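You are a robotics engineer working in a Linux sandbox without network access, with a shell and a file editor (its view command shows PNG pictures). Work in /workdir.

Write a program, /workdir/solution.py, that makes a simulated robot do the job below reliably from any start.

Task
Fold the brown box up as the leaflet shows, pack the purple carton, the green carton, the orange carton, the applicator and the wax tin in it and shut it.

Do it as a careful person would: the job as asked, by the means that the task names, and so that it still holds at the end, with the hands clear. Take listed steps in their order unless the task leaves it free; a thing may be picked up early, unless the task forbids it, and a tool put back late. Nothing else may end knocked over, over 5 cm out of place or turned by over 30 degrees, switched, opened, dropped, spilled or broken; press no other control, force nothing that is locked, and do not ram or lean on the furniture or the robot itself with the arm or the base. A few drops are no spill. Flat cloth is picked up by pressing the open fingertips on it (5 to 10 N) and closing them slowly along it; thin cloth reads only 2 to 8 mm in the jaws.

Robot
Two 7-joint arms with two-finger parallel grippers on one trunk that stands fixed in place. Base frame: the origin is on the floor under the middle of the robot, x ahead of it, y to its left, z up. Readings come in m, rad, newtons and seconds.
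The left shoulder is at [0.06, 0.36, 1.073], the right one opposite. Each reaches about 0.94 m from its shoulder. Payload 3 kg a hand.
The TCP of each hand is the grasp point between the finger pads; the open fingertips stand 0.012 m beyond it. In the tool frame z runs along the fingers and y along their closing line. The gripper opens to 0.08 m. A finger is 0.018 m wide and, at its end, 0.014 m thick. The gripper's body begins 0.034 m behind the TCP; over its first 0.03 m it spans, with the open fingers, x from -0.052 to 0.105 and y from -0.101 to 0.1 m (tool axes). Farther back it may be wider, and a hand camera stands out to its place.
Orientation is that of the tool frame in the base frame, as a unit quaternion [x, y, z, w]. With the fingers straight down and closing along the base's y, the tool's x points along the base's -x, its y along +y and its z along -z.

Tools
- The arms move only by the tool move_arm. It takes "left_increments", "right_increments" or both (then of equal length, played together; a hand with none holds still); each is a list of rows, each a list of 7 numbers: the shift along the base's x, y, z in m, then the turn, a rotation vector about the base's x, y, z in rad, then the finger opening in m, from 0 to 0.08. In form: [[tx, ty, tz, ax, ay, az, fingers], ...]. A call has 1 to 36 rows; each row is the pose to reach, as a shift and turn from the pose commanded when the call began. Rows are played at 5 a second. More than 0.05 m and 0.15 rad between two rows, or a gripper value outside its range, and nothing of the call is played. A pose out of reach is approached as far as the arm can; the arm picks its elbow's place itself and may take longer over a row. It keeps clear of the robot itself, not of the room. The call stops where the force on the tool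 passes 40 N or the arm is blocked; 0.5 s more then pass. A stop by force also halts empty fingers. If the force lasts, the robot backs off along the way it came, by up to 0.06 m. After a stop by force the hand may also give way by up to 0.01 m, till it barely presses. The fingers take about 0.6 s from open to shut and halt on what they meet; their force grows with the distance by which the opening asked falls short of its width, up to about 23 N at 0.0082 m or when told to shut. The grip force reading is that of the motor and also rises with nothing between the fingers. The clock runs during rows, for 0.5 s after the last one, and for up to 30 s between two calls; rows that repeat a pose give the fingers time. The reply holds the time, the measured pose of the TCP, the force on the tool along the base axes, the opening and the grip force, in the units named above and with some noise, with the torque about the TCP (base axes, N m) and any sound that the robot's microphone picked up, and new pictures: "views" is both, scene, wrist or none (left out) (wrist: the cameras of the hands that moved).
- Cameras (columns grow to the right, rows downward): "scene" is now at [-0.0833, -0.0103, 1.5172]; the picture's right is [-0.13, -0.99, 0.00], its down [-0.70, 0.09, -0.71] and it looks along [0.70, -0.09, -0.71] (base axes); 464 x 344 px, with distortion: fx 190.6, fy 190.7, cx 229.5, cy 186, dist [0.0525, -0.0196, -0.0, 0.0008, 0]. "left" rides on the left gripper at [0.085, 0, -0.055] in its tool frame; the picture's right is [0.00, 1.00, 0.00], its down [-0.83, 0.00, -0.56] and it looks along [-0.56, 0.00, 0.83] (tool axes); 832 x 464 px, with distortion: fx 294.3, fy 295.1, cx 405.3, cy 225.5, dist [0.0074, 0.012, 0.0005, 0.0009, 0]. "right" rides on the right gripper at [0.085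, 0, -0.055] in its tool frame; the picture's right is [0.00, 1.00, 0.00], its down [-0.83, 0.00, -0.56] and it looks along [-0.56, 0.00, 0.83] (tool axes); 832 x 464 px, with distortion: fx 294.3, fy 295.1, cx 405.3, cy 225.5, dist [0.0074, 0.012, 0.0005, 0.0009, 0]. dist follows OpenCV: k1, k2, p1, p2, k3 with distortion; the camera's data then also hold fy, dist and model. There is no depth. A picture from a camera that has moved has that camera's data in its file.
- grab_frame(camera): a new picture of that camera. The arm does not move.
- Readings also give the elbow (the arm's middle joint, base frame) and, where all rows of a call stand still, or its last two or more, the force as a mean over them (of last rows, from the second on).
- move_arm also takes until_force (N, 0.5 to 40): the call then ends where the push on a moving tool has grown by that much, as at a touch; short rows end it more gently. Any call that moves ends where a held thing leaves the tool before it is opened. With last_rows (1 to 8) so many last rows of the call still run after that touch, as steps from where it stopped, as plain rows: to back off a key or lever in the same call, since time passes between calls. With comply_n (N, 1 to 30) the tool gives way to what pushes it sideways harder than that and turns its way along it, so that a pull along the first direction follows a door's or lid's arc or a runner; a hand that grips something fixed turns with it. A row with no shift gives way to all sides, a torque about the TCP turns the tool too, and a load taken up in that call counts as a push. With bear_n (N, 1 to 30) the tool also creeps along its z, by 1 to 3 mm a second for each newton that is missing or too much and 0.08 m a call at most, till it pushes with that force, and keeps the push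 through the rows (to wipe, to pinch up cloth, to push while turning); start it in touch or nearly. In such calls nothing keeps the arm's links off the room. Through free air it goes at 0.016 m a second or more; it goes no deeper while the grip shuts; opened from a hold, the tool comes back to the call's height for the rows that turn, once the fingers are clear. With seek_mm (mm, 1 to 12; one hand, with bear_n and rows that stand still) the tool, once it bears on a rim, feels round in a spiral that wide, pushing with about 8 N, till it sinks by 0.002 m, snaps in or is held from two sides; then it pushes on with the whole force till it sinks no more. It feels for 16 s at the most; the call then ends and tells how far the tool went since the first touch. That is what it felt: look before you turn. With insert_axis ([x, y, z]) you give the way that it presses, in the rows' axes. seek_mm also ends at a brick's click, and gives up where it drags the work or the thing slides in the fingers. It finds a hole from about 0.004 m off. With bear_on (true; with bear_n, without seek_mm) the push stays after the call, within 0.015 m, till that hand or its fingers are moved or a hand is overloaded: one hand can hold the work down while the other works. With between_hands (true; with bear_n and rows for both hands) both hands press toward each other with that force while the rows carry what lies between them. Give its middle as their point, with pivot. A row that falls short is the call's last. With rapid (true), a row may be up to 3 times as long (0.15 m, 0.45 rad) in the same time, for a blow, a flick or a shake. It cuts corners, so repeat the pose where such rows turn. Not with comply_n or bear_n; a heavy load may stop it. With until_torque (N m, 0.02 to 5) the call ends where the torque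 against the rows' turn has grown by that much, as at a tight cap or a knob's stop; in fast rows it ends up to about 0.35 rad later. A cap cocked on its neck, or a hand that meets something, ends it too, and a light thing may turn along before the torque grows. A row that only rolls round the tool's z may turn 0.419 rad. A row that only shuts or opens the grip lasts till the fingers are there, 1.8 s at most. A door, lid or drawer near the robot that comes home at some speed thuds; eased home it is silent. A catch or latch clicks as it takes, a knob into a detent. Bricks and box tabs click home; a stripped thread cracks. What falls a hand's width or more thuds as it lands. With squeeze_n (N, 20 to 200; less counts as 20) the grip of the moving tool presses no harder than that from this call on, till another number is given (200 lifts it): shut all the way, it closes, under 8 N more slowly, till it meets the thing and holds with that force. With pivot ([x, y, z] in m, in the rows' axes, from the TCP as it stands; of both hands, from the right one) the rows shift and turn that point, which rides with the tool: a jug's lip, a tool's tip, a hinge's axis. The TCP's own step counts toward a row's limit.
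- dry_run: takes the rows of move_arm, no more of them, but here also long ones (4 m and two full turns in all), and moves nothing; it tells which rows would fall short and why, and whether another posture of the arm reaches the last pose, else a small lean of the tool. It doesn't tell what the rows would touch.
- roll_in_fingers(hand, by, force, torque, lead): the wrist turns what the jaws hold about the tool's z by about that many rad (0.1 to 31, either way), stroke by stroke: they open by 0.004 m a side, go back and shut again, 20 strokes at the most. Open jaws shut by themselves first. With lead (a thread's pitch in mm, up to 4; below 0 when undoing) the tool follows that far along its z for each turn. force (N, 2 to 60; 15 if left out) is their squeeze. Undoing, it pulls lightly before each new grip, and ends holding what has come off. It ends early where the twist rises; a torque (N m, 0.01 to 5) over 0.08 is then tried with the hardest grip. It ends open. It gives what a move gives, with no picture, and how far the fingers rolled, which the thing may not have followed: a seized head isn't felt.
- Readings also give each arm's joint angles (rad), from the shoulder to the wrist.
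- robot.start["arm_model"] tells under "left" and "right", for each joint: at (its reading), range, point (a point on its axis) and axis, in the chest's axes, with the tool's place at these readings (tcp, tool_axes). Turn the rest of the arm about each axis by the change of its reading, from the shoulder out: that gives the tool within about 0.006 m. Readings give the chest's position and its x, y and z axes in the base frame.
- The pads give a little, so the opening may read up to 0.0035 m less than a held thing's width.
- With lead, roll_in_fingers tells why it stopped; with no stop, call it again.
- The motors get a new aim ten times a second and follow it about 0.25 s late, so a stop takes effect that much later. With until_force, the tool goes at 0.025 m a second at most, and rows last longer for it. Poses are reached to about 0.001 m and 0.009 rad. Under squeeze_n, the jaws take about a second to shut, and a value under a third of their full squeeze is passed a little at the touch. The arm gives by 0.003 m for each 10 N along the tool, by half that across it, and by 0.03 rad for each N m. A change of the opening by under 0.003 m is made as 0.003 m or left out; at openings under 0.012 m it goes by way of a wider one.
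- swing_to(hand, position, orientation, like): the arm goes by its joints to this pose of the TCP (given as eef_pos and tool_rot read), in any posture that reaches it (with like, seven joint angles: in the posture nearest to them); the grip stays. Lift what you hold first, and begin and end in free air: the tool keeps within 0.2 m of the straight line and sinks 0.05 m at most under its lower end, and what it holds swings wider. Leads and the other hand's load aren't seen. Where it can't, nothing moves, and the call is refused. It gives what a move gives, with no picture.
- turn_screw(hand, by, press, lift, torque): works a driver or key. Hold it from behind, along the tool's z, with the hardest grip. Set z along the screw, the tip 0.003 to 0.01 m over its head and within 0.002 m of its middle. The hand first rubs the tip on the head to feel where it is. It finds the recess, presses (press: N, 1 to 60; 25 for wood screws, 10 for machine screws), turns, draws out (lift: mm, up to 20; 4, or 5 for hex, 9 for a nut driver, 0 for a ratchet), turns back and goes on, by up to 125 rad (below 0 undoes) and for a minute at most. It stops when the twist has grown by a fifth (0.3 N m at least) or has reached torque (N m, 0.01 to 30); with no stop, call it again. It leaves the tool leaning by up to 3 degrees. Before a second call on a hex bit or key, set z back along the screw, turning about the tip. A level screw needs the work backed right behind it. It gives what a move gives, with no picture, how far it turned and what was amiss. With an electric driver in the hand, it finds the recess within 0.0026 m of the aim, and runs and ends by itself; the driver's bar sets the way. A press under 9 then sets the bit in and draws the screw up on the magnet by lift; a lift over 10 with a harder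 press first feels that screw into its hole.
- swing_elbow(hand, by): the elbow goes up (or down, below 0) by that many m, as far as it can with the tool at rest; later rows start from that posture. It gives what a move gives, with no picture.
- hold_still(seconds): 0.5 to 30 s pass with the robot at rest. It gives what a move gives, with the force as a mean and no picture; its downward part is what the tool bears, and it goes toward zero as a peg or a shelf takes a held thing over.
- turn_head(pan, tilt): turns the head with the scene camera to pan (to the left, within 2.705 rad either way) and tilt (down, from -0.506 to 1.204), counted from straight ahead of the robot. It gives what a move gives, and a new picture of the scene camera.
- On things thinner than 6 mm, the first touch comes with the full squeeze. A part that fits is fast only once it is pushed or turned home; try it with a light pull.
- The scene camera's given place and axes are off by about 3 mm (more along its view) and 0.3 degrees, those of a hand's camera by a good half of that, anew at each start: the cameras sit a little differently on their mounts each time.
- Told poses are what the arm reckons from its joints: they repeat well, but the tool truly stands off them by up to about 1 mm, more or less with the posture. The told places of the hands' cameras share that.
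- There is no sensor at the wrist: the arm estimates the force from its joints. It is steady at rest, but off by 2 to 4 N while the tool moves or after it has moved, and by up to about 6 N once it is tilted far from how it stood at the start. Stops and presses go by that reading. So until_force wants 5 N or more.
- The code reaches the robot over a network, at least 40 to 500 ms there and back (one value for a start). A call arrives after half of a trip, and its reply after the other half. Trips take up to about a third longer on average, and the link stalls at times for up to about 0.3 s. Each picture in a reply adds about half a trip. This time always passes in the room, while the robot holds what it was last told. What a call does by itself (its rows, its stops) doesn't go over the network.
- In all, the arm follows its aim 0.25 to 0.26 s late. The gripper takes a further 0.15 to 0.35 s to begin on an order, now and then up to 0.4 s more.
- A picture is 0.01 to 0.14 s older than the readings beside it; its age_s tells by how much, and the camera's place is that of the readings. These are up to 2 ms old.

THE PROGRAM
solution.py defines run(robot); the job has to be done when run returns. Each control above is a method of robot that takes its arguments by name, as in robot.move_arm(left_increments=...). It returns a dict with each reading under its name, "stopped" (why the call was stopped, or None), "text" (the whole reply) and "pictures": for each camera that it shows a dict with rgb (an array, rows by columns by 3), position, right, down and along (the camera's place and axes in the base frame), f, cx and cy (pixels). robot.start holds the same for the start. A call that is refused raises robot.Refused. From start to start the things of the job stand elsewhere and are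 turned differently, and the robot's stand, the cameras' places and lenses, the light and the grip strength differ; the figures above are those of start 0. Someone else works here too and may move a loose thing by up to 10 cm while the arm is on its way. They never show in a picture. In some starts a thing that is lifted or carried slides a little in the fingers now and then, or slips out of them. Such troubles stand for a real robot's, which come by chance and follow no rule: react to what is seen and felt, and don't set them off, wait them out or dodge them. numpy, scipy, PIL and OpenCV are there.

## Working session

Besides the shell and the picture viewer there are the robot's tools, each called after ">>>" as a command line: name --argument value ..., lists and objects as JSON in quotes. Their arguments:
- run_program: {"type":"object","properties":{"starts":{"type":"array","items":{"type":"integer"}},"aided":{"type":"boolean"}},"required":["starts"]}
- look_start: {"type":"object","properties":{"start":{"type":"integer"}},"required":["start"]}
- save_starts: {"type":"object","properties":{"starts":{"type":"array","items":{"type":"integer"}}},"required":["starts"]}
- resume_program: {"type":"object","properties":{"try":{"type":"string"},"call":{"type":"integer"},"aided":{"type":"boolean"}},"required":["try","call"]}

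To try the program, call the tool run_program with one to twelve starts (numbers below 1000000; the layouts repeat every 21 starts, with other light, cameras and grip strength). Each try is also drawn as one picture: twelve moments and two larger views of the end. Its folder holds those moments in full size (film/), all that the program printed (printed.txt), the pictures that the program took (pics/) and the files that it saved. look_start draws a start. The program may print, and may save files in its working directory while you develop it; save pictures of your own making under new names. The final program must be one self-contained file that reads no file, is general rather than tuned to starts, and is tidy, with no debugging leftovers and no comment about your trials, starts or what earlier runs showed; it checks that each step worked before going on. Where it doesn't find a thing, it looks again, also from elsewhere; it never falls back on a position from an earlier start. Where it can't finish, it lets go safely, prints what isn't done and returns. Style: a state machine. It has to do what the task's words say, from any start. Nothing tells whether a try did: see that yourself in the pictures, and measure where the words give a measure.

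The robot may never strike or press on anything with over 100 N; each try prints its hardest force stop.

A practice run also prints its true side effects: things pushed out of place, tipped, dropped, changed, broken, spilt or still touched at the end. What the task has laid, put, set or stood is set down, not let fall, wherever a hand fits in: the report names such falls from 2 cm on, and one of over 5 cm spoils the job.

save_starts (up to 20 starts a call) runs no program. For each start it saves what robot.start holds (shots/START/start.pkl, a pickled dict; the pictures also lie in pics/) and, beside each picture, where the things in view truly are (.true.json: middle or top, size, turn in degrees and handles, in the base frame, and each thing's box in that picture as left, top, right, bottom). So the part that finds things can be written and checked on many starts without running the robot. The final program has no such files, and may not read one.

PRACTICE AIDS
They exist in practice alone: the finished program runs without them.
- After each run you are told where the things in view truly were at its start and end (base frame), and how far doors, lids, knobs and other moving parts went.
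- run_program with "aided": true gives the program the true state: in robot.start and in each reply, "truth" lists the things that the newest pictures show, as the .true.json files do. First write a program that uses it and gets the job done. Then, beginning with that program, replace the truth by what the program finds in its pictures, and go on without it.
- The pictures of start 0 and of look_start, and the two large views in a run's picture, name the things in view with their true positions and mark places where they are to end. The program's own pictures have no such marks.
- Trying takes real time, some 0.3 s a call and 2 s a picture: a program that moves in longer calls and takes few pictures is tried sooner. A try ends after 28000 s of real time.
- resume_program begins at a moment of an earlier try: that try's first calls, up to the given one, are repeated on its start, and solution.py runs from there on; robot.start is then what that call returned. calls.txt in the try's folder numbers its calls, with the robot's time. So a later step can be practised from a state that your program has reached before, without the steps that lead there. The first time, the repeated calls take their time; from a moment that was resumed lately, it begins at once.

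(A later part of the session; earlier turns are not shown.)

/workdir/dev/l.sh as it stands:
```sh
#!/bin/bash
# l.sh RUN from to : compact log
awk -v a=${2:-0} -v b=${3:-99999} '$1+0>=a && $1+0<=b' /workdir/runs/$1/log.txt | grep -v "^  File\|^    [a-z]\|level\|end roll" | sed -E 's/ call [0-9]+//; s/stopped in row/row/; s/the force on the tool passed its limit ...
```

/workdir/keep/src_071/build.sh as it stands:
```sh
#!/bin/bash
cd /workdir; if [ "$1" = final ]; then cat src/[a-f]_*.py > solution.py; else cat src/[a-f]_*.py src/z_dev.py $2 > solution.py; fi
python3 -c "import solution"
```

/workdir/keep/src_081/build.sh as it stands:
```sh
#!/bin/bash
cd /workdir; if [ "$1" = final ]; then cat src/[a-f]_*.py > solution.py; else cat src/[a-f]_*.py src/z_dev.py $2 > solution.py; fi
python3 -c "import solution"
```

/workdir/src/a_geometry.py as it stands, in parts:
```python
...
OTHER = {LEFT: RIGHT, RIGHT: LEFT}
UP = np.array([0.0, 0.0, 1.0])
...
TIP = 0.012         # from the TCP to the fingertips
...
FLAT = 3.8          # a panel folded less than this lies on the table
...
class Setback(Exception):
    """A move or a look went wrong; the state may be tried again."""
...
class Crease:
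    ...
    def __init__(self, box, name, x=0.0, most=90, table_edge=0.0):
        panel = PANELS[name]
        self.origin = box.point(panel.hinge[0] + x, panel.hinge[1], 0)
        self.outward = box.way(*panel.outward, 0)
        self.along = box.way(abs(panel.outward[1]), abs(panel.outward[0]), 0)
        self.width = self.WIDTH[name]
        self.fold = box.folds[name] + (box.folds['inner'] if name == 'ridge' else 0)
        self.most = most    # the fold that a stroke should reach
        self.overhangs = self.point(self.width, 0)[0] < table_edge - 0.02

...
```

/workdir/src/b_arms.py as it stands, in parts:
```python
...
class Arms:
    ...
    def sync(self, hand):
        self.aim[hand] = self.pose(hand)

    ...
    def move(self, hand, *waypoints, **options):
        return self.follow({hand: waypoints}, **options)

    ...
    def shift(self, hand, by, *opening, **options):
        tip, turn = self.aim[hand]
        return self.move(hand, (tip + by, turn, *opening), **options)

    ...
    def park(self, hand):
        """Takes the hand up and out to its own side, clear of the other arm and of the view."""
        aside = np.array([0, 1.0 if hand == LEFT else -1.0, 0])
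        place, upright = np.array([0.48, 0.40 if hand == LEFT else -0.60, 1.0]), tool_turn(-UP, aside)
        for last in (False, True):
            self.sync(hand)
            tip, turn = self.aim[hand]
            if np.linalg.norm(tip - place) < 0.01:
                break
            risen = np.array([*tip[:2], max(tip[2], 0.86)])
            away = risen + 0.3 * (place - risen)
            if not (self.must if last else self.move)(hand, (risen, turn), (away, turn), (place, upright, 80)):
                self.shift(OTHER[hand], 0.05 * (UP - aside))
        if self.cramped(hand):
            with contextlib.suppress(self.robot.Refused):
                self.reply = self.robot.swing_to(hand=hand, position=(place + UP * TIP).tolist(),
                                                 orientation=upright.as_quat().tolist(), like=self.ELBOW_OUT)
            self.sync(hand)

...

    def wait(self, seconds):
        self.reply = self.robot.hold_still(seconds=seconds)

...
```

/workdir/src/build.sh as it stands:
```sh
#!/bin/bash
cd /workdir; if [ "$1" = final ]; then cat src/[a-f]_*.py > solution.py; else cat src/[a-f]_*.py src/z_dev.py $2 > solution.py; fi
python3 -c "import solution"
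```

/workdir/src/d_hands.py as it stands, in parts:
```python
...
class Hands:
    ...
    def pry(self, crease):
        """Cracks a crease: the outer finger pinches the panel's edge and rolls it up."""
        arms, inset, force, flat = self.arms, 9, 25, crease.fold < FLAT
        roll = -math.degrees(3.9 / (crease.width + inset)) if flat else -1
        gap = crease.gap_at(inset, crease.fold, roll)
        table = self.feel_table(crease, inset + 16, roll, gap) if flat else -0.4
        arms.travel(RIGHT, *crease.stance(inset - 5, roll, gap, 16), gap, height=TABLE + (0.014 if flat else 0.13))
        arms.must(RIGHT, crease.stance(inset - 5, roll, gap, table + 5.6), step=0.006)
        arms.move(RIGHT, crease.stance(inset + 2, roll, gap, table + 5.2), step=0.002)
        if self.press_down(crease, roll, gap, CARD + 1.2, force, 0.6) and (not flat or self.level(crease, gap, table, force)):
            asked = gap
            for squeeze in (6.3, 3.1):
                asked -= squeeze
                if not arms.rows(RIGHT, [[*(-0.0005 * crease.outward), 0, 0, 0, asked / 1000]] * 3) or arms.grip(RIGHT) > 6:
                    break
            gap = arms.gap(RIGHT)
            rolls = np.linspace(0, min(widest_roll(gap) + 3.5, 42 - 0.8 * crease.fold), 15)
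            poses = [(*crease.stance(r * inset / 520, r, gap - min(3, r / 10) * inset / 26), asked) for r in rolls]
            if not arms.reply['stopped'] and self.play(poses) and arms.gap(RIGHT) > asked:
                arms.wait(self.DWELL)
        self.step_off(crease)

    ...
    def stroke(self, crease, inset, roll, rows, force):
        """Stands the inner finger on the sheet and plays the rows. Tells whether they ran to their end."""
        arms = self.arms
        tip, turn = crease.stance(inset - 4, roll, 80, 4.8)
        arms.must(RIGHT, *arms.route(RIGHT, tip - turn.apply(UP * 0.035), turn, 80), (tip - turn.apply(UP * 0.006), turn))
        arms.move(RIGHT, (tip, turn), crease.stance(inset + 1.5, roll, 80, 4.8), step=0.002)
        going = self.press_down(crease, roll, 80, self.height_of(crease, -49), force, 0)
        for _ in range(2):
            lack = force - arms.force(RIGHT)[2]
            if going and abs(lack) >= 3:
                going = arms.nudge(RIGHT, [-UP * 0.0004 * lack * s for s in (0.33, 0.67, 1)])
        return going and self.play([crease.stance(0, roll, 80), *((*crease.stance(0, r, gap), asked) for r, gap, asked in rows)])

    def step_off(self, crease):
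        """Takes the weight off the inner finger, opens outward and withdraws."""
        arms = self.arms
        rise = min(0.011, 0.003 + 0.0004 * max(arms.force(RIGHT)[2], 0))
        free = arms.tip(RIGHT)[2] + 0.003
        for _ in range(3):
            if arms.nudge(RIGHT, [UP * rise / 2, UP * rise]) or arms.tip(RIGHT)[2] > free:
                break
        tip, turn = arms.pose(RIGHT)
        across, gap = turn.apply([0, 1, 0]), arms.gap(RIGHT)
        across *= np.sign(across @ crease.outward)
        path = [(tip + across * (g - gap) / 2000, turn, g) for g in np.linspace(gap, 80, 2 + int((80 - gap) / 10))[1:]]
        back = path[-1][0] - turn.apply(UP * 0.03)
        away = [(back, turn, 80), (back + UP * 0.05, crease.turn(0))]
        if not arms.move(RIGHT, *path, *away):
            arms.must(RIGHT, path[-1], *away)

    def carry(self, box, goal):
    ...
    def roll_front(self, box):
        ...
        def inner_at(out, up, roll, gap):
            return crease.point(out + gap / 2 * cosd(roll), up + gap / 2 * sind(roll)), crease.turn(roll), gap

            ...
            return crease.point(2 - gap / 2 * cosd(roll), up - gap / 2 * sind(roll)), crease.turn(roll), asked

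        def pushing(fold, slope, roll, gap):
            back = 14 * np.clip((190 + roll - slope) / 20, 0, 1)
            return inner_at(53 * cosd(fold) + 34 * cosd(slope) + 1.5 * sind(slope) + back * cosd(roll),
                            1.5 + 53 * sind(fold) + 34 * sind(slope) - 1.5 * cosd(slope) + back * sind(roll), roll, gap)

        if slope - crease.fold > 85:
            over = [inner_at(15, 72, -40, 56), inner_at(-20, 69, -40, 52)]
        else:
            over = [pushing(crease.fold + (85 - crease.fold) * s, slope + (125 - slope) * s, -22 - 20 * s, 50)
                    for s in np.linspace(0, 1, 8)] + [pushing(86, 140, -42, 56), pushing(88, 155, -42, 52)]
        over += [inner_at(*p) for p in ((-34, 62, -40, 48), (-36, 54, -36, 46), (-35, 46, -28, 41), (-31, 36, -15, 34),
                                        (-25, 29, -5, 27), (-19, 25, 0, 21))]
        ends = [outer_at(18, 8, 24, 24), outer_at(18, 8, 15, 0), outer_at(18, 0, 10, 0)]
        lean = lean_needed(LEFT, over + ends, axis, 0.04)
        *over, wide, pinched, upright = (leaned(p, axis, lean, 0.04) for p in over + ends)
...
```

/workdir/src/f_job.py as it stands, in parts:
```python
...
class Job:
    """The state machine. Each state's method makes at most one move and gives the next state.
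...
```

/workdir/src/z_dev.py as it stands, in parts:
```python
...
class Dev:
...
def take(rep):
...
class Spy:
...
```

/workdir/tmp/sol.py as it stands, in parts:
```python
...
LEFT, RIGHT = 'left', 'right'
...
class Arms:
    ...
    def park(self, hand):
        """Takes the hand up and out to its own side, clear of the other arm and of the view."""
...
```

```bash
cd /workdir; dev/l.sh 096_start15 560 1400 | cut -c1-220 | head -120
```

```text
 |  (0.617,-0.239,+1.1) WT=6 IW=9 E:WT+8 E:IW-9
 567 bend fold 14 w 58.5 |  (0.617,-0.242,+1.4) WT=11 IW=17 E:WT+14 E:IW-17
 596 bend fold 25 w 58.5
 616 STOP row 2 (right hand): the held thing left the tool; the commanded  |  (0.618,-0.272,+1.4) WT=21 IW=58 E:WT-27 E:IW+26
 628 carry |  (0.630,-0.204,-0.0) E:WT-27 E:IW+26
 663 pull_front
 697 NOBOX (0.631,-0.202,+0.1) FW=32 WT=17 IW=36 RS=84 RBE=46 LS=82 LBE=48 E:FW+3 E:WT-11 E:IW+48
 721 NOBOX (0.631,-0.202,+0.1) E:FW+5 E:WT-22 E:IW+48
 721 lost SETBACK the box is not found
 754 NOBOX (0.631,-0.202,+0.1) E:FW+3 E:WT-8 E:IW+48 |  (0.631,-0.202,+0.1) E:WT-25 E:IW+26
 777 roll_front
 804 STOP row 2 (left hand): the held thing left the tool; the commanded p
 814 pinched (0.629,-0.202,-0.0) FW=90 WT=58 IW=121 RS=88 RFE=90 RBE=44 LS=84 LFE=90 0 [ 0. 2. -1.] [-1. 1. 0.]
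 817 pressed (0.630,-0.203,-0.0) WT=60 0 [ 0. 2. -1.] [-8. 6. 25.]
 821 eased (0.632,-0.201,+0.2) IW=113 1 [ 0. 2. -1.] [-2. 2. 20.]
 823 STOP row 2 (left hand): the held thing left the tool; the commanded p
 825 pinched (0.630,-0.202,+0.0) IW=121 0 [ 0. 2. -1.] [-0. -0. 2.]
 828 pressed (0.630,-0.203,+0.3) 0 [ 0. 2. -1.] [-6. 6. 24.]
 832 eased (0.631,-0.202,-0.1) WT=69 IW=106 0 [ 0. 2. -1.] [-6. 4. 26.]
 836 pinched (0.631,-0.203,+0.2) IW=111 0 [ 0. 2. -1.] [-2. -0. 8.]
 838 pressed (0.632,-0.203,+0.4) 0 [ 0. 2. -1.] [-5. 3. 24.]
 842 eased (0.632,-0.203,+0.3) 0 [ 0. 2. -1.] [-6. 3. 24.]
 846 pinched (0.631,-0.203,+0.1) 0 [ 0. 2. -1.] [ 1. -2. 8.]
 849 pressed (0.631,-0.202,+0.3) 0 [ 0. 2. -1.] [-7. 4. 23.]
 852 eased (0.631,-0.203,+0.2) 0 [ 0. 2. -1.] [-8. 6. 28.]
 856 pinched (0.631,-0.202,+0.0) 0 [ 0. 2. -1.] [ 1. -1. 8.]
 859 pressed (0.631,-0.202,+0.1) 0 [ 0. 2. -1.] [-8. 7. 26.]
 863 eased (0.631,-0.203,+0.3) 0 [ 0. 2. -1.] [-7. 5. 27.]
 866 pinched (0.631,-0.202,+0.0) 0 [ 0. 2. -1.] [-1. 1. 8.]
 869 pressed (0.631,-0.202,+0.2) 0 [ 0. 2. -1.] [-7. 6. 24.]
 873 eased (0.632,-0.203,+0.3) IW=107 0 [ 0. 2. -1.] [-8. 5. 26.] |  (0.630,-0.198,+0.3) FW=52 WT=39 IW=72 RS=84 RFE=82 LS=82 LFE=82 E:WT-13 E:IW+12 E:RFE+8 E:LFE+8
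 894 roll_front
 919 moved purple carton [0.589, 0.064, 0.757] -> [0.589, 0.058, 0.757] -83.0 0
 926 pinched (0.628,-0.199,+0.2) FW=90 WT=60 IW=120 RS=88 RFE=90 LFE=90 0 [ 0. 2. -0.] [ 0. 1. -0.]
 929 pressed (0.630,-0.200,+0.3) WT=62 IW=117 0 [ 0. 2. -0.] [-6. 4. 24.]
 933 eased (0.630,-0.201,+0.1) WT=69 IW=104 0 [ 0. 2. -0.] [-6. 3. 26.]
 937 pinched (0.630,-0.200,+0.3) IW=110 0 [ 0. 2. -0.] [-1. 1. 7.]
 940 pressed (0.630,-0.200,+0.5) 0 [ 0. 2. -0.] [-7. 6. 24.]
 943 eased (0.630,-0.200,+0.5) 0 [ 0. 2. -0.] [-9. 6. 27.]
 947 pinched (0.629,-0.200,+0.2) 0 [ 0. 2. -0.] [ 0. -0. 7.]
 950 pressed (0.630,-0.200,+0.4) 0 [ 0. 2. -0.] [-8. 6. 23.]
 954 eased (0.630,-0.200,+0.3) 0 [ 1. 2. -0.] [-7. 6. 27.]
 957 pinched (0.629,-0.199,+0.3) 0 [ 1. 2. -0.] [-0. 0. 8.]
 960 pressed (0.629,-0.199,+0.3) 0 [ 0. 2. -0.] [-7. 7. 25.]
 964 eased (0.630,-0.200,+0.3) 0 [ 0. 2. -0.] [-7. 6. 26.]
 968 pinched (0.630,-0.199,+0.3) 0 [ 0. 2. -0.] [1. 0. 7.]
 971 pressed (0.630,-0.200,+0.5) 0 [ 0. 2. -0.] [-6. 5. 22.]
 975 eased (0.630,-0.200,+0.2) IW=108 0 [ 0. 2. -0.] [-6. 4. 27.]
 978 pinched (0.630,-0.199,+0.4) IW=111 0 [ 0. 2. -0.] [-1. 1. 8.]
 981 pressed (0.630,-0.199,+0.3) 0 [ 0. 2. -0.] [-6. 4. 23.]
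 985 eased (0.630,-0.200,+0.2) 0 [ 0. 2. -0.] [-5. 4. 26.] |  (0.628,-0.196,+0.8) FW=52 WT=40 IW=72 RS=84 RFE=82 LFE=82 E:WT-18 E:IW+18 E:RFE+8 E:LFE+8
 1007 roll_front
 1032 moved purple carton [0.589, 0.058, 0.757] -> [0.589, 0.037, 0.757] -83.0 0
 1032 STOP row 24 (left hand): the held thing left the tool; the commanded 
 1040 pinched (0.627,-0.197,+0.9) FW=90 WT=60 IW=120 RS=88 RFE=90 LS=84 LFE=90 0 [ 0. 1. -2.] [-1. 0. -0.]
 1043 pressed (0.627,-0.197,+0.8) WT=63 IW=117 0 [ 0. 1. -2.] [-5. 7. 24.]
 1047 eased (0.627,-0.198,+0.8) WT=70 IW=104 0 [ 0. 1. -2.] [-5. 2. 27.]
 1050 pinched (0.628,-0.197,+1.1) IW=111 0 [ 0. 1. -2.] [-2. 0. 8.]
 1053 pressed (0.628,-0.197,+1.1) 0 [ 0. 1. -2.] [-6. 6. 25.]
 1057 eased (0.628,-0.197,+1.1) 0 [ 0. 1. -2.] [-8. 6. 27.]
 1061 pinched (0.628,-0.197,+1.1) 0 [ 0. 1. -2.] [-0. 0. 7.]
 1064 pressed (0.628,-0.197,+1.1) 0 [ 0. 1. -2.] [-6. 6. 24.]
 1067 eased (0.628,-0.197,+1.1) 0 [ 0. 1. -2.] [-7. 5. 26.]
 1071 pinched (0.628,-0.197,+1.2) 0 [ 0. 1. -2.] [-0. -1. 5.]
 1074 pressed (0.628,-0.197,+1.1) 0 [ 0. 1. -2.] [-8. 6. 25.]
 1078 eased (0.628,-0.197,+1.3) 0 [ 0. 1. -2.] [-7. 5. 26.]
 1082 pinched (0.627,-0.197,+1.0) 0 [ 0. 1. -2.] [-1. 1. 9.]
 1085 pressed (0.627,-0.197,+1.1) 0 [ 0. 1. -2.] [-7. 6. 26.]
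 1088 eased (0.628,-0.197,+1.1) IW=109 0 [ 0. 1. -2.] [-7. 5. 26.]
 1092 pinched (0.627,-0.197,+0.9) 0 [ 0. 1. -2.] [-2. 1. 9.]
 1095 pressed (0.628,-0.197,+1.1) 0 [ 0. 1. -2.] [-8. 6. 24.]
 1099 eased (0.628,-0.197,+1.1) 0 [ 0. 1. -2.] [-6. 4. 25.] |  (0.627,-0.198,+1.5) FW=52 WT=40 IW=72 RS=84 RFE=82 LS=83 LFE=83 E:WT-13 E:IW+11 E:RFE+8 E:LFE+8
 1122 roll_front
 1146 moved purple carton [0.59, 0.037, 0.757] -> [0.59, 0.007, 0.757] -78.0 0
 1146 moved green carton [0.653, 0.068, 0.753] -> [0.651, 0.044, 0.753] -78.0 0
 1146 moved orange carton [0.717, 0.076, 0.754] -> [0.714, 0.058, 0.754] -78.0 0
 1146 moved applicator [0.776, 0.082, 0.755] -> [0.771, 0.07, 0.755] -78.0 0
 1146 moved wax tin [0.84, 0.089, 0.754] -> [0.835, 0.083, 0.754] -78.0 0
 1153 pinched (0.625,-0.198,+1.4) FW=90 WT=60 IW=120 RS=88 RFE=90 LFE=90 0 [1. 2. 0.] [-1. 0. 0.]
 1156 pressed (0.627,-0.200,+1.4) WT=63 IW=117 0 [1. 2. 0.] [-5. 4. 23.]
 1160 eased (0.627,-0.201,+1.4) WT=70 IW=103 0 [ 1. 2. -0.] [-4. 2. 26.]
 1164 pinched (0.626,-0.200,+1.7) IW=111 0 [1. 2. 0.] [-0. 2. 9.]
 1167 pressed (0.627,-0.200,+1.7) 0 [1. 2. 0.] [-6. 6. 25.]
 1170 eased (0.627,-0.200,+1.7) IW=109 0 [1. 2. 0.] [-7. 4. 25.]
 1174 pinched (0.626,-0.199,+1.4) 0 [1. 2. 0.] [-0. -0. 8.]
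 1177 pressed (0.626,-0.199,+1.4) IW=110 0 [1. 2. 0.] [-7. 6. 24.]
 1181 eased (0.627,-0.200,+1.6) 0 [1. 2. 0.] [-6. 5. 28.]
 1185 pinched (0.626,-0.199,+1.6) 0 [1. 2. 0.] [ 0. 1. 10.]
 1188 pressed (0.627,-0.200,+1.7) 0 [1. 2. 0.] [-5. 6. 24.]
 1191 eased (0.627,-0.200,+1.7) IW=107 0 [1. 2. 0.] [-5. 3. 26.]
 1195 pinched (0.626,-0.199,+1.7) IW=111 0 [1. 2. 0.] [ 0. -0. 6.]
 1198 pressed (0.627,-0.199,+1.7) 0 [1. 2. 0.] [-7. 6. 23.]
 1202 eased (0.627,-0.199,+1.7) 0 [1. 2. 0.] [-6. 3. 25.]
 1206 pinched (0.626,-0.199,+1.6) 0 [1. 2. 0.] [ 1. -1. 7.]
 1208 pressed (0.627,-0.199,+1.6) 0 [1. 2. 0.] [-7. 6. 24.]
 1212 eased (0.627,-0.200,+1.7) 0 [1. 2. 0.] [-5. 2. 26.]
 1229 moved blue goods tray [0.713, 0.075, 0.744] -> [0.71, 0.057, 0.744] -78.0 0 |  (0.624,-0.198,+2.1) FW=52 WT=40 IW=72 RS=84 RFE=82 LFE=83 E:WT-13 E:IW+12 E:RFE+8 E:LFE+8
 1234 roll_front
 1258 moved purple carton [0.59, 0.007, 0.757] -> [0.594, -0.022, 0.757] -73.0 0
 1258 moved green carton [0.651, 0.044, 0.753] -> [0.652, 0.021, 0.753] -73.0 0
 1258 moved orange carton [0.714, 0.058, 0.754] -> [0.713, 0.04, 0.754] -73.0 0
 1258 moved applicator [0.771, 0.07, 0.755] -> [0.769, 0.058, 0.755] -73.0 0
 1258 moved wax tin [0.835, 0.083, 0.754] -> [0.831, 0.077, 0.754] -73.0 0
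 1266 pinched (0.622,-0.198,+2.2) FW=90 WT=60 IW=119 RS=88 RFE=90 LFE=90 0 [-1. 2. -3.] [-1. 1. 1.]
 1269 pressed (0.623,-0.199,+2.2) 0 [-1. 2. -3.] [-4. 4. 22.]
 1273 eased (0.623,-0.199,+2.1) WT=69 IW=105 0 [-1. 2. -3.] [-6. 5. 26.]
 1277 pinched (0.622,-0.199,+2.2) IW=110 0 [-1. 2. -3.] [ 1. -0. 6.]
 1280 pressed (0.622,-0.199,+2.2) 0 [-1. 2. -3.] [-6. 6. 22.]
 1283 eased (0.623,-0.200,+2.2) 0 [-1. 2. -3.] [-5. 3. 25.]
 1287 pinched (0.622,-0.199,+2.2) 0 [-1. 2. -3.] [-1. 1. 9.]
 1290 pressed (0.623,-0.199,+2.2) 0 [-1. 2. -3.] [-7. 6. 24.]
 1294 eased (0.623,-0.200,+2.3) IW=109 0 [-1. 2. -3.] [-6. 5. 26.]
 1298 pinched (0.622,-0.199,+2.2) IW=111 0 [-1. 2. -3.] [-2. 0. 6.]
 1301 pressed (0.622,-0.199,+2.2) 0 [-1. 2. -3.] [-8. 6. 25.]
 1304 eased (0.623,-0.199,+2.2) 0 [-1. 2. -3.] [-9. 6. 26.]
 1308 pinched (0.622,-0.198,+2.2) 0 [-1. 2. -3.] [-1. 0. 6.]
 1311 pressed (0.622,-0.199,+2.2) 0 [-1. 2. -3.] [-6. 7. 24.]
 1315 eased (0.623,-0.199,+2.2) IW=104 0 [-1. 2. -3.] [-8. 4. 26.]
 1318 pinched (0.623,-0.199,+2.2) IW=110 0 [-1. 2. -3.] [-1. 1. 9.]
 1321 pressed (0.623,-0.199,+2.2) 0 [-1. 2. -3.] [-7. 7. 26.]
```

```bash
cd /workdir; grep -n "def pry" -A32 keep/src_081/d_hands.py; grep -n "def bend_on" -A22 keep/src_081/f_job.py; grep -n "def inner" -A12 keep/src_081/f_job.py
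```

```text
108:    def pry(self, crease):
109-        """Cracks a flat crease: the outer finger pinches the panel's edge and rolls it up."""
110-        arms, inset, force = self.arms, 9, 19
111-        gap = crease.width + inset - 9
112-        roll = -math.degrees(3.9 / (gap + 9))
113-        arms.travel(RIGHT, *crease.stance(inset + 16, roll, gap, 14), gap)
114-        arms.move(RIGHT, crease.stance(inset + 16, roll, gap, 2), step=0.001, until_force=5)
115-        table = self.height_of(crease, gap / 2 + 9) - CARD + self.DENT
116-        arms.must(RIGHT, crease.stance(inset + 16, roll, gap, table + 10), crease.stance(inset - 5, roll, gap, table + 10),
117-                  crease.stance(inset - 5, roll, gap, table + 5.6), step=0.006)
118-        arms.move(RIGHT, crease.stance(inset + 2, roll, gap, table + 5.1), step=0.002)
119-        if self.press_down(crease, roll, gap, CARD + 1.2, force, 0.6) and self.level(crease, gap, table, force):
120-            asked = gap
121-            for squeeze in (4.8, 3.1, 3.1):
122-                asked -= squeeze
123-                if not arms.rows(RIGHT, [[*(-0.0005 * crease.outward), 0, 0, 0, asked / 1000]] * 3) or arms.grip(RIGHT) > 6:
124-                    break
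125-            gap = arms.gap(RIGHT)
126-            poses = [(*crease.stance(r * inset / 520, r, gap - min(3, r / 10) * inset / 26), asked)
127-                     for r in np.linspace(1.25, widest_roll(gap) + 3.5, 14)]
128-            if not arms.reply['stopped']:
129-                arms.rows(RIGHT, arms.increments(crease.stance(0, 0, gap), poses))
130-        self.step_off(crease)
131-
132-    def level(self, crease, gap, table, force):
133-        """Trims roll and push until the outer finger just grazes the table."""
134-        for _ in range(3):
135-            roll, lack = self.roll_of(crease), force - self.arms.force(RIGHT)[2]
136-            high = self.height_of(crease, gap / 2) - table - 0.1
137-            if abs(high) < 0.2 and abs(lack) < 4:
138-                break
139-            poses = [(*crease.stance(0, roll - s * math.degrees(high / (gap + 9)), gap, CARD - 0.4 * lack * s), gap)
140-                     for s in (0.33, 0.67, 1)]
91:    def bend_on(self, name, focus, most, stand=60, overfold=None):
92-        """The next stroke on a panel, chosen by how far it stands up."""
93-        crease = Crease(self.box, name)
94-        overhang = crease.point(crease.width, 0)[0] < self.eyes.room.edge - 0.02
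95-        self.expect(focus, name)
96-        if crease.fold < 3.8 and not overhang:
97-            self.hands.pry(crease)
98-        elif crease.fold < stand:
99-            self.hands.bend(crease, most, overhang)
100-        else:
101-            self.hands.overfold(crease, overfold)
102-
103-    def fold_held(self, move, name, most):
104-        """One hand holds the sheet down while the other makes the move."""
105-        hold = HOLDS[name]
106-        worker = OTHER[hold.hand]
107-        self.expect(0, name)
108-        self.arms.park(worker)
109-        self.hands.press_sheet(self.box, hold)
110-        move(worker, self.box, name, most)
111-        self.arms.park(worker)
112-        self.hands.stop_pressing(hold.hand)
113-
143:    def inner(self):
144-        if Crease(self.box, 'ridge').fold >= 50:
145-            return State.FRONT
146-        if not self.bring_to(self.workplace(230, 385), -70):
147-            self.bend_on('ridge', -70, 130)
148-        return State.INNER
149-
150-    def front(self):
151-        if self.fold_of('front') > 20:
152-            return State.LOCK
153-        if not self.bring_to(self.workplace(200, 385), -70, 12, 12, 4):
154-            self.expect(-70, 'front', 'ridge')
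155-            self.hands.press_back_ears(self.box)
```

```bash
cd /workdir; for r in runs/0{74,79,81}_start* runs/09[0-6]_start* runs/08[2-9]_start*; do if grep -q "w 58.5" $r/log.txt 2>/dev/null; then echo -n "$(basename $r): "; awk '/w 58.5/{f=1; printf " %s", $2} /pull_front/{f=0} f&&$2=="box"{s=""; for(i=3;i<=NF;i++) if($i ~ /^(WT|IW)=/) s=s $i; printf "[%s]", s}' $r/log.txt | cut -c1-260; echo; fi; done
```

```text
074_start1:  pry[] pry[] pry[WT=2][] pry[] pry[WT=4] pry[WT=9][] bend[] bend[WT=18] bend[] bend[WT=27][] bend[WT=51][]

074_start12:  pry[] pry[WT=3] pry[WT=8] bend[][] bend[WT=16] bend[WT=26] bend[WT=66]

074_start21:  pry[WT=4] pry[WT=8] bend[] bend[] bend[WT=14][] bend[] bend[WT=23] bend[WT=70][]

074_start3:  pry[WT=6] bend[] bend[] bend[WT=17] bend[WT=27] bend[WT=66][]

074_start5:  pry[WT=7] bend[] bend[WT=16] bend[WT=27][] bend[WT=68][]

074_start8:  pry[WT=8] bend[WT=14] bend[WT=25] bend[WT=36][] bend[WT=42][] bend[WT=68]

081_start2:  pry[WT=2] pry[] pry[WT=9] bend[WT=11][] bend[WT=18] bend[WT=24] bend[WT=28][] bend[WT=47] bend[WT=67][]

081_start4:  pry[WT=6] bend[] bend[] bend[][] bend[] bend[] bend[] bend[][] bend[WT=7] bend[] bend[] bend[][] bend[] bend[] bend[] bend[][] bend[] bend[] bend[] bend[][] bend[] bend[] bend[] bend[][] bend[] bend[] bend[] bend[][] bend[] bend[WT=16] bend[WT=24IW=2] bend[WT

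081_start42:  pry[WT=4] pry[WT=9] bend[WT=20] bend[WT=29] bend[WT=69][]

081_start6:  pry[WT=8] bend[WT=19] bend[WT=26][] bend[WT=67][]

081_start7:  pry[WT=8] bend[] bend[] bend[] bend[][] bend[] bend[] bend[WT=15] bend[WT=25] bend[WT=49][]

081_start9:  pry[] pry[] pry[] pry[][] pry[WT=4] pry[WT=9] bend[] bend[] bend[][] bend[WT=18] bend[] bend[WT=23] bend[WT=70][]

096_start10:  pry[WT=11] pry[WT=14] bend[WT=24] bend[WT=38][] turn_up[WT=65IW=1]

096_start11:  pry[WT=7] pry[WT=10] bend[WT=19] bend[WT=26][] bend[WT=65][]

096_start14:  pry[WT=2IW=13] bend[] bend[WT=6IW=22] pry[] bend[] pry[WT=7] bend[] pry[IW=24][] bend[] pry[] bend[] bend[WT=10IW=67][]

096_start15:  pry[WT=6IW=9] bend[WT=11IW=17] bend[WT=21IW=58][]

096_start16:  pry[WT=10IW=3] bend[] bend[WT=21IW=5] bend[WT=70IW=7][]

096_start17:  pry[WT=3IW=11] bend[IW=21] bend[WT=6IW=29] turn_up[WT=7IW=63][]

088_start4:  pry pry pry

089_start12:  pry pry pry

089_start13:  pry pry pry

089_start8:  pry pry pry

089_start9:  pry pry
```

```bash
cd /workdir; grep -n "turn_up\|short\|parked\|SETBACK" runs/096_start11/log.txt | cut -c1-260 | head -30
```

```text
1:   42    parked right [-2.15  0.78  1.78  2.31 -0.84  1.19 -1.48]
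3:   53    parked left [-2.06  0.69  2.03  2.51 -0.7   1.09 -1.13]
95: 1010 turn_up fold 31 w 45 call 387
114: 1176 turn_up fold 36 w 45 call 453
116: 1206    short right [ 0.716 -0.41   0.907] by 0.143 0.32 stretch 0.569 F [-1. -0. -1.] ['view_from', 'travel', 'must', 'move'] [0.152, 0.417, -0.377, 1.904, -2.855, -0.571, 1.14]
117: 1206    lost SETBACK the right hand did not arrive (out of reach)
118: 1208    short right [ 0.564 -0.43   1.008] by 0.093 0.01 stretch 0.380 F [-1. -0. -2.] ['run', 'withdraw', 'retreat', 'move'] [0.161, 0.393, -0.387, 1.916, -2.861, -0.574, 1.141]
119: 1210    short right [ 0.48 -0.6   1.  ] by 0.168 0.32 stretch 0.422 F [ 0.  2. -1.] ['<lambda>', 'park', 'park', 'move'] [0.091, 0.321, -0.394, 1.977, -2.85, -0.571, 1.045]
120: 1212    short right [ 0.48 -0.6   1.  ] by 0.136 0.33 stretch 0.422 F [ 0.  0. -0.] ['park', 'park', 'must', 'move'] [0.026, 0.272, -0.4, 2.014, -2.831, -0.571, 0.955]
121: 1214    short right [ 0.716 -0.41   0.907] by 0.195 0.35 stretch 0.569 F [-1. -1. -0.] ['view_from', 'travel', 'must', 'move'] [0.045, 0.283, -0.407, 2.005, -2.843, -0.567, 0.976]
122: 1214    lost SETBACK the right hand did not arrive (out of reach)
123: 1218    short right [ 0.529 -0.487  1.041] by 0.093 0.01 stretch 0.363 F [ 0. -0. -1.] ['run', 'withdraw', 'retreat', 'move'] [0.056, 0.258, -0.415, 2.016, -2.854, -0.572, 0.984]
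124: 1220    short right [ 0.48 -0.6   1.  ] by 0.106 0.35 stretch 0.422 F [ 0.  0. -2.] ['<lambda>', 'park', 'park', 'move'] [0.005, 0.22, -0.428, 2.044, -2.843, -0.574, 0.909]
125: 1222    short right [ 0.48 -0.6   1.  ] by 0.085 0.36 stretch 0.422 F [-2. -0. -1.] ['park', 'park', 'must', 'move'] [-0.04, 0.194, -0.433, 2.059, -2.82, -0.578, 0.838]
126: 1224    short right [ 0.716 -0.41   0.907] by 0.231 0.36 stretch 0.569 F [-0. -1. -1.] ['view_from', 'travel', 'must', 'move'] [-0.01, 0.22, -0.436, 2.035, -2.84, -0.576, 0.883]
127: 1224    lost SETBACK the right hand did not arrive (out of reach)
128: 1228    short right [ 0.51  -0.521  1.061] by 0.098 0.00 stretch 0.357 F [-0. -1. -0.] ['run', 'withdraw', 'retreat', 'move'] [0.003, 0.206, -0.443, 2.044, -2.857, -0.567, 0.899]
129: 1230    short right [ 0.48 -0.6   1.  ] by 0.067 0.38 stretch 0.422 F [ 1. -0. -1.] ['<lambda>', 'park', 'park', 'move'] [-0.052, 0.176, -0.454, 2.065, -2.827, -0.572, 0.815]
130: 1232    short right [ 0.48 -0.6   1.  ] by 0.048 0.39 stretch 0.422 F [ 0. -1. -1.] ['park', 'park', 'must', 'move'] [-0.188, 0.15, -0.347, 2.07, -2.857, -0.572, 0.799]
131: 1234    short right [ 0.716 -0.41   0.907] by 0.254 0.37 stretch 0.569 F [-0.  0. -2.] ['view_from', 'travel', 'must', 'move'] [-0.082, 0.188, -0.407, 2.04, -2.878, -0.569, 0.867]
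132: 1234    lost SETBACK the right hand did not arrive (out of reach)
133: 1238    short right [ 0.5   -0.546  1.072] by 0.098 0.01 stretch 0.359 F [-1.  0. -2.] ['run', 'withdraw', 'retreat', 'move'] [-0.072, 0.18, -0.422, 2.046, -2.869, -0.567, 0.857]
134: 1240    short right [ 0.48 -0.6   1.  ] by 0.046 0.39 stretch 0.422 F [-0.  1. -0.] ['<lambda>', 'park', 'park', 'move'] [-0.098, 0.159, -0.435, 2.058, -2.869, -0.574, 0.817]
135: 1242    short right [ 0.48 -0.6   1.  ] by 0.033 0.40 stretch 0.422 F [-1.  2. -1.] ['park', 'park', 'must', 'move'] [-0.127, 0.143, -0.44, 2.066, -2.845, -0.578, 0.763]
136: 1244    short right [ 0.716 -0.41   0.907] by 0.272 0.37 stretch 0.569 F [ 0. -0. -1.] ['view_from', 'travel', 'must', 'move'] [-0.093, 0.168, -0.438, 2.047, -2.873, -0.572, 0.822]
137: 1244    lost SETBACK the right hand did not arrive (out of reach)
138: 1246    short right [ 0.48 -0.6   1.  ] by 0.032 0.40 stretch 0.422 F [ 0. -2. -1.] ['<lambda>', 'park', 'park', 'move'] [-0.096, 0.147, -0.463, 2.063, -2.873, -0.571, 0.798]
139: 1248    short right [ 0.48 -0.6   1.  ] by 0.024 0.41 stretch 0.422 F [ 1. -0. -1.] ['park', 'park', 'must', 'move'] [-0.117, 0.133, -0.466, 2.073, -2.854, -0.569, 0.757]
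140: 1250    short right [ 0.716 -0.41   0.907] by 0.288 0.38 stretch 0.569 F [-1. -1. -0.] ['view_from', 'travel', 'must', 'move'] [-0.068, 0.147, -0.492, 2.061, -2.876, -0.567, 0.799]
141: 1250    lost SETBACK the right hand did not arrive (out of reach)
```

```bash
cd /workdir; sed -n 380,531p src/c_eyes.py
```

```text
        length, width, height = GOODS[self.name]
        tin, tries = self.name == TIN, []
        for size, trust in [((length, width, height), 1.0)] + [((length, height, width), 0.87)] * (width - height > 3 and not tin):
            corners = good_corners(self.name, size) / 1000
            for spot in spots:

                def cover(pose, corners=corners, z=floor_at(spot)):
                    c, s = cosd(pose[2]), sind(pose[2])
                    return self.cover(corners @ [[c, s, 0], [-s, c, 0], [0, 0, 1]] + [*pose[:2], z])

                def score(pose, cover=cover, trust=trust):
                    return cover(pose)[:, 0].sum() * trust

                for yaw in (0,) if tin else (0, 45, 90, 135):
                    pose = climb(score, [*spot[:2], yaw], [0.025, 0.025, 30], 1)
                    tries.append((score(pose), pose, size, score, cover))
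        best, most = None, 0
        for _, pose, size, score, cover in sorted(tries, key=lambda found: -found[0])[:4]:
            pose = climb(score, pose, [0.012, 0.012, 16], 5)
            weight, seen, area = cover(pose).T
            if score(pose) > most and possible(pose):
                whole = ((weight > 0.4 * seen) & (seen > 0.97 * area) & (area > 250)).any()
                best, most = Good(self.name, np.array([*pose[:2], floor_at(pose)]), pose[2], size) if whole else None, score(pose)
        return best


# ---------------------------------------------------------------------------- looking

Room = collections.namedtuple('Room', 'edge tray towel')


def largest_patch(mask):
    mask = cv2.morphologyEx(mask.astype(np.uint8), cv2.MORPH_OPEN, np.ones((3, 3)))
    count, labels, stats, _ = cv2.connectedComponentsWithStats(mask)
    return labels == 1 + np.argmax(stats[1:, cv2.CC_STAT_AREA]) if count > 1 else mask > 0


def measure_room(views):
    """The table's near edge and the points that the tray and the towel cover."""
    xs, ys = np.arange(0.44, 1.0, 0.002), np.arange(-0.95, 0.45, 0.002)
    grid = np.stack(np.meshgrid(xs, ys, indexing='ij'), -1)
    tray = towel = np.zeros(grid.shape[:2], bool)
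    edges = []
    for view in views:
        tray = tray | largest_patch(view.from_above(view.painted('tray'), xs, ys) & (ys > -0.25))
        towel = towel | largest_patch(view.from_above(view.painted('towel'), xs, ys) & (ys < -0.35))
        wood = view.from_above(view.brown, xs, ys).astype(np.uint8)
        first = cv2.morphologyEx(wood, cv2.MORPH_OPEN, np.ones((7, 7))).argmax(0)
        in_sight = view.from_above(view.free, xs, ys)[first - 3, np.arange(len(ys))]
        edges += list(xs[first[(first > 2) & in_sight & (xs[first] < view.position[0])]])
    if len(edges) < 50 or tray.sum() < 2000:
        raise Setback("the table's edge or the tray is not in sight")
    counts = np.convolve(np.histogram(edges, xs - 0.001)[0], np.ones(3), 'same')
    return Room(xs[np.argmax(counts)], grid[tray], grid[towel])


class Eyes:
    """Takes the wrist cameras where they see best and finds the box and the goods."""

    AHEAD = np.array([1.0, 0, 0])

    def __init__(self, arms):
        self.arms = arms
        self.mount = {LEFT: np.zeros(6), RIGHT: np.zeros(6)}
        self.room = None
        self.views = []     # the latest views of the box

    def view(self, hand):
        return View(self.arms.picture(hand), self.mount[hand])

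    def view_from(self, hand, position, heading, slant=22):
        """Takes the hand's camera to a position, slanted from the vertical towards the heading."""
        turn = tool_turn(heading * sind(slant - 34) - UP * cosd(slant - 34), -heading)
        tip = position + turn.apply([-0.085, 0, 0.055 + TIP])
        while stretch(hand, tip, turn) > REACH - 0.015:
            tip += unit((SHOULDER[hand] - tip) * [1, 1, 0]) * 0.005
        self.arms.travel(hand, tip, turn, 80, height=tip[2])
        return self.view(hand)

    def view_box(self, box, x, y, heading):
        position = box.point(x, y, 0)
        position[2] = max(TABLE + 0.25, box.top() + 0.14)
        return self.view_from(RIGHT, position, box.way(*heading, 0))

    def survey(self):
        """Finds the flat blank, fits the right camera's mount to it and measures the room."""
        wide = []
        for y in (-0.25, -0.05, -0.45):
            wide.append(self.view_from(RIGHT, np.array([0.6, y, TABLE + 0.33]), self.AHEAD, 14))
            fit = BoxFit(wide, Box(0.7, -0.2, math.pi))
            fit.search(PANELS, 0.22, 42)
            if fit.quality(PANELS) > fit.FAIR:
                break
        else:
            raise Setback('the blank is not in sight')
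        close = [self.view_box(fit.box, *place) for place in ((80, 60, (-1, 0)), (0, 60, (0, -1)), (-80, 60, (1, 0)))]
        close.append(self.view_from(RIGHT, np.array([0.6, fit.box.origin[1] - 0.33, TABLE + 0.3]), self.AHEAD, 14))
        fit = BoxFit(close, fit.box)
        fit.search(PANELS, 0.012, 3)
        self.mount[RIGHT] = fit.calibrate(np.zeros(6))
        if fit.quality(PANELS) < 0.7:
            self.mount[RIGHT] = np.zeros(6)
            raise Setback('the blank does not lie still')
        self.arms.park(RIGHT)
        left = self.view_from(LEFT, np.array([0.6, 0.1, TABLE + 0.33]), self.AHEAD, 16)
        self.room = measure_room([*wide, close[-1], left])
        return fit.box

    def look(self, box, focus, moved):
        """The box as it stands now. The views centre on the focus, a Y of the box."""
        self.arms.park(LEFT)
        if self.arms.cramped(RIGHT):
            self.arms.park(RIGHT)
        for places in (((-70, 80, (0, -1)), (80, -40, (-1, 0))), ((60, 130, (0, -1)), (-80, 0, (1, 0)))):
            self.views = [self.view_box(box, x, focus + y, heading) for x, y, heading in places]
            fit = BoxFit(self.views, box)
            if fit.track(moved):
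                return fit.box
        raise Setback('the box is not found')

    def find_good(self, name, views, box, near=None):
        tray = cv2.convexHull(np.float32(self.room.tray))

        def floor_at(spot):
            if cv2.pointPolygonTest(tray, (float(spot[0]), float(spot[1])), False) > 0:
                return TABLE + 0.004
            return TABLE + CARD / 1000 * box.holds([*spot[:2], TABLE])

        def possible(spot):
            return (self.room.edge < spot[0] < 1.0 and -0.6 < spot[1] < 0.36
                    and (near is None or np.linalg.norm(spot[:2] - near[:2]) < 0.07))

        return GoodFit(views, name).find(possible, floor_at)

    def goods_showing(self, box):
        """The goods that the latest views show in the box."""
        goods = (self.find_good(name, self.views, box) for name in GOODS)
        return [good for good in goods if good and box.holds(good.foot)]

    def find_goods(self, box):
        """All the goods, in the latest views of the box or else in new ones of the tray."""
        goods = {name: self.find_good(name, self.views, box) for name in GOODS}
        x, y = self.room.tray.mean(0)
        for position in ((x - 0.1, y), (x - 0.2, y - 0.15), (x - 0.15, y + 0.12), None):
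            missing = [name for name, good in goods.items() if good is None]
            if not missing:
                return list(goods.values())
            if position is None:
                raise Setback(f'the {missing[0]} is not in sight')
            self.arms.park(RIGHT)
            view = self.view_from(LEFT, np.array([*position, TABLE + 0.28]), self.AHEAD, 22)
            goods.update({name: self.find_good(name, [view], box) for name in missing})
```

```bash
cd /workdir; cp -r src keep/src_096; python3 - <<'E'
import re
p='src/b_arms.py'; s=open(p).read()
old=s[s.index("        for last in (False, True):"):s.index("    def wait(self")]
new='''        for _ in range(2):
            self.sync(hand)
            tip, turn = self.aim[hand]
            if np.linalg.norm(tip - place) < 0.01:
                break
            risen = np.array([*tip[:2], max(tip[2], 0.86)])
            away = risen + 0.3 * (place - risen)
            if not self.move(hand, (risen, turn), (away, turn), (place, upright, 80)) and not self.cramped(hand):
                self.shift(OTHER[hand], 0.05 * (UP - aside))
        if self.cramped(hand) and self.tip(hand)[2] > 0.9:
            with contextlib.suppress(self.robot.Refused):
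                self.reply = self.robot.swing_to(hand=hand, position=(place + UP * TIP).tolist(),
                                                 orientation=upright.as_quat().tolist(), like=self.ELBOW_OUT)
            self.sync(hand)
        if np.linalg.norm(self.tip(hand) - place) > 0.03:
            raise Setback(f'the {hand} hand could not be parked')

    def cramped(self, hand):
        """Whether the shoulder or the wrist stands so that the arm could not reach across."""
        joints = self.reply[hand + '_joint angles']
        return joints[1] < 0.1 or joints[5] < 0

'''
s=s.replace(old,new); open(p,'w').write(s)
p='src/d_hands.py'; s=open(p).read()
s=s.replace('''        arms, inset, force, flat = self.arms, 9, 25, crease.fold < FLAT
''','''        arms, inset, flat = self.arms, 9, crease.fold < FLAT
        force, squeezes = (19, (4.8, 3.1, 3.1)) if crease.buckles else (25, (6.3, 3.1))
''').replace("for squeeze in (6.3, 3.1):","for squeeze in squeezes:")
s=s.replace("over = [inner_at(15, 72, -40, 56), inner_at(-20, 69, -40, 52)]","over = [inner_at(15, 68, -28, 56), inner_at(3, 68, -33, 56), inner_at(-20, 69, -40, 52)]")
open(p,'w').write(s)
p='src/a_geometry.py'; s=open(p).read()
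s=s.replace('''        self.overhangs =''','''        self.buckles = name == 'ridge' and self.fold < 6    # a hard pinch would crack the next crease instead
        self.overhangs =''')
open(p,'w').write(s)
E
sed -n 1,60p dev/kin.py; grep -n "119[0-9]\.\|120[0-6]\." runs/096_start11/calls.txt | cut -c1-200 | head
```

```text
import pickle, numpy as np
from scipy.spatial.transform import Rotation as Rot
D=pickle.load(open('/workdir/shots/0/start.pkl','rb'))
M=D['arm_model']; CH=np.array([0,0,1.0731])
def rod(a,t):
    K=np.array([[0,-a[2],a[1]],[a[2],0,-a[0]],[-a[1],a[0],0]]); return np.eye(3)+np.sin(t)*K+(1-np.cos(t))*K@K
class Kin:
    def __init__(s,h):
        m=M[h]; s.q0=np.array(m['at']); s.lim=np.array(m['range']); s.P=np.array(m['point'])+CH
        s.A=np.array(m['axis']); s.A/=np.linalg.norm(s.A,axis=1)[:,None]
        s.tcp=np.array(m['tcp'])+CH; s.R0=Rot.from_matrix(np.array(m['tool_axes']).T).as_matrix()
    def fk(s,q):
        R=np.eye(3); t=np.zeros(3); P=[];A=[]
        for i in range(7):
            P.append(R@s.P[i]+t); A.append(R@s.A[i])
            Ri=rod(s.A[i],q[i]-s.q0[i]); t=R@(s.P[i]-Ri@s.P[i])+t; R=R@Ri
        return R@s.tcp+t,R@s.R0,np.array(P),np.array(A)
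    def ik(s,p,R,q=None,it=60):
        q=s.q0.copy() if q is None else q.copy(); Rm=R.as_matrix()
        for k in range(it):
            pp,RR,P,A=s.fk(q)
            e=np.r_[p-pp,0.3*Rot.from_matrix(Rm@RR.T).as_rotvec()]
            if np.linalg.norm(e)<2e-4: break
            J=np.vstack([np.cross(A,pp-P).T,0.3*A.T])
            dq=J.T@np.linalg.solve(J@J.T+4e-4*np.eye(6),e)
            q=np.clip(q+dq*min(1,0.3/np.abs(dq).max()),s.lim[:,0],s.lim[:,1])
        return q,np.linalg.norm(e)
K={h:Kin(h) for h in ('left','right')}
474:474 1192.8 s move_arm
475:475 1198.6 s hold_still
476:476 1198.8 s grab_frame
477:477 1201.1 s move_arm
478:478 1203.2 s move_arm
479:479 1205.8 s move_arm
480:480 1206.8 s move_arm
```

```bash
cd /workdir; cat > tmp/flip.py <<'E'

def run(robot):
    import sys; sys.path.insert(0,'/workdir/dev'); import kin
    take(robot.start); job = Dev.job = Job(Spy(robot)); A = job.arms
    A.park(LEFT)
    for q in ([0.152, 0.417, -0.377, 1.904, -2.855, -0.571, 1.14], [0.3, 0.45, -0.4, 1.9, -2.8, -0.45, 2.0]):
        p, R, _, _ = kin.K['right'].fk(np.array(q))
        print(p, R[:, 2])
        try:
            A.reply = robot.swing_to(hand='right', position=p.tolist(), orientation=Rot.from_matrix(R).as_quat().tolist(), like=q)
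        except robot.Refused as e: print('refused', e); continue
        print(A.reply['right_joint angles']); A.sync(RIGHT)
        try: A.park(RIGHT)
        except Setback as e: print(e)
        print(A.reply['right_joint angles'], A.tip(RIGHT))
E
src/build.sh dev tmp/flip.py
```

```text
(no output)
```

>>> run_program --starts '[11]'

```text
start 11: the program ran to its end; ended at 35 s after 10 calls; force stops 0; side effects: none; picture: runs/097_start11/film.png
truly, at the start (base frame, m): brown box middle [0.697, -0.196, 0.741], turned 165.0 degrees; purple carton middle [0.591, 0.213, 0.757], turned -102.0 degrees; brown box inside top [0.697, -0.198, 0.743], turned 165.0 degrees; green carton middle [0.654, 0.199, 0.753], turned -102.0 degrees; orange carton middle [0.717, 0.186, 0.754], turned -102.0 degrees; applicator middle [0.775, 0.173, 0.755], turned -102.0 degrees; wax tin middle [0.838, 0.16, 0.754], turned -102.0 degrees; brown box back wall middle [0.666, -0.31, 0.741], turned to -0.0 degrees (shut 90.0, open 0.0); brown box right side middle [0.573, -0.162, 0.741], turned to 0.0 degrees (shut 90.0, open 0.0); brown box right back ear middle [0.543, -0.276, 0.741], turned to 0.0 degrees (shut 90.0, open 0.0); blue goods tray middle [0.713, 0.187, 0.744], turned -102.0 degrees; brown box left side middle [0.821, -0.229, 0.741], turned to 0.0 degrees (shut 90.0, open 0.0); brown box front wall middle [0.728, -0.082, 0.741], turned to -0.0 degrees (shut 90.0, open 0.0); brown box left back ear middle [0.79, -0.343, 0.741], turned to 0.0 degrees (shut 90.0, open 0.0); brown box right front ear middle [0.604, -0.049, 0.741], turned to -0.0 degrees (shut 90.0, open 0.0); brown box wall top middle [0.736, -0.053, 0.741], turned to -0.0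 degrees (shut 90.0, open 0.0)
truly, at the end (base frame, m): brown box middle [0.697, -0.196, 0.741], turned 165.0 degrees; purple carton middle [0.591, 0.213, 0.757], turned -102.0 degrees; brown box inside top [0.697, -0.198, 0.743], turned 165.0 degrees; green carton middle [0.654, 0.199, 0.753], turned -102.0 degrees; orange carton middle [0.717, 0.186, 0.754], turned -102.0 degrees; applicator middle [0.775, 0.173, 0.755], turned -102.0 degrees; wax tin middle [0.838, 0.16, 0.754], turned -102.0 degrees; brown box lid flap middle [0.608, -0.524, 0.741], turned to 0.0 degrees (shut 90.0, open 0.0); brown box right lid wing middle [0.522, -0.392, 0.741], turned to 0.0 degrees (shut 90.0, open 0.0); teal towel middle [0.698, -0.72, 0.759], its own corners [[0.714, -0.713, 0.741], [0.76, -0.8, 0.741], [0.714, -0.752, 0.791], [0.6, -0.624, 0.741]], 29% lying open; brown box lid middle [0.636, -0.419, 0.741], turned to 0.0 degrees (shut 90.0, open 0.0); brown box left lid wing middle [0.749, -0.453, 0.741], turned to 0.0 degrees (shut 90.0, open 0.0); blue goods tray middle [0.713, 0.187, 0.744], turned -102.0 degrees; brown box right back ear middle [0.543, -0.276, 0.741], turned to 0.0 degrees (shut 90.0, open 0.0); brown box back wall middle [0.666, -0.31, 0.741], turned to -0.0 degrees (shut 90.0, open 0.0)
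truly, parts that move: brown box back wall turns from 90 (shut) to 0 (open) degrees: -0 at the start, -0 to -0 on the way, -0 at the end; brown box right side turns from 90 (shut) to 0 (open) degrees: 0 at the start, 0 to 0 on the way, 0 at the end; brown box right back ear turns from 90 (shut) to 0 (open) degrees: 0 at the start, 0 to 0 on the way, 0 at the end; brown box left side turns from 90 (shut) to 0 (open) degrees: 0 at the start, 0 to 0 on the way, 0 at the end; brown box front wall turns from 90 (shut) to 0 (open) degrees: -0 at the start, -0 to -0 on the way, -0 at the end; brown box left back ear turns from 90 (shut) to 0 (open) degrees: 0 at the start, 0 to 0 on the way, 0 at the end; brown box right front ear turns from 90 (shut) to 0 (open) degrees: -0 at the start, -0 to -0 on the way, -0 at the end; brown box wall top turns from 90 (shut) to 0 (open) degrees: -0 at the start, -0 to -0 on the way, -0 at the end
[ 0.572 -0.431  0.918] [ 0.283 -0.046 -0.958]
[0.145, 0.419, -0.368, 1.901, -2.862, -0.574, 1.148]
[-2.159, 0.782, 1.78, 2.307, -0.836, 1.19, -1.484] [ 0.48  -0.6    1.001]
[ 0.602 -0.366  0.903] [ 0.38  -0.035 -0.924]
[0.548, 0.513, -0.749, 1.95, -2.405, -0.499, 1.646]
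[-2.152, 0.78, 1.773, 2.302, -0.829, 1.194, -1.484] [ 0.48 -0.6   1.  ]
```

```bash
cd /workdir; src/build.sh dev
```

```text
(no output)
```

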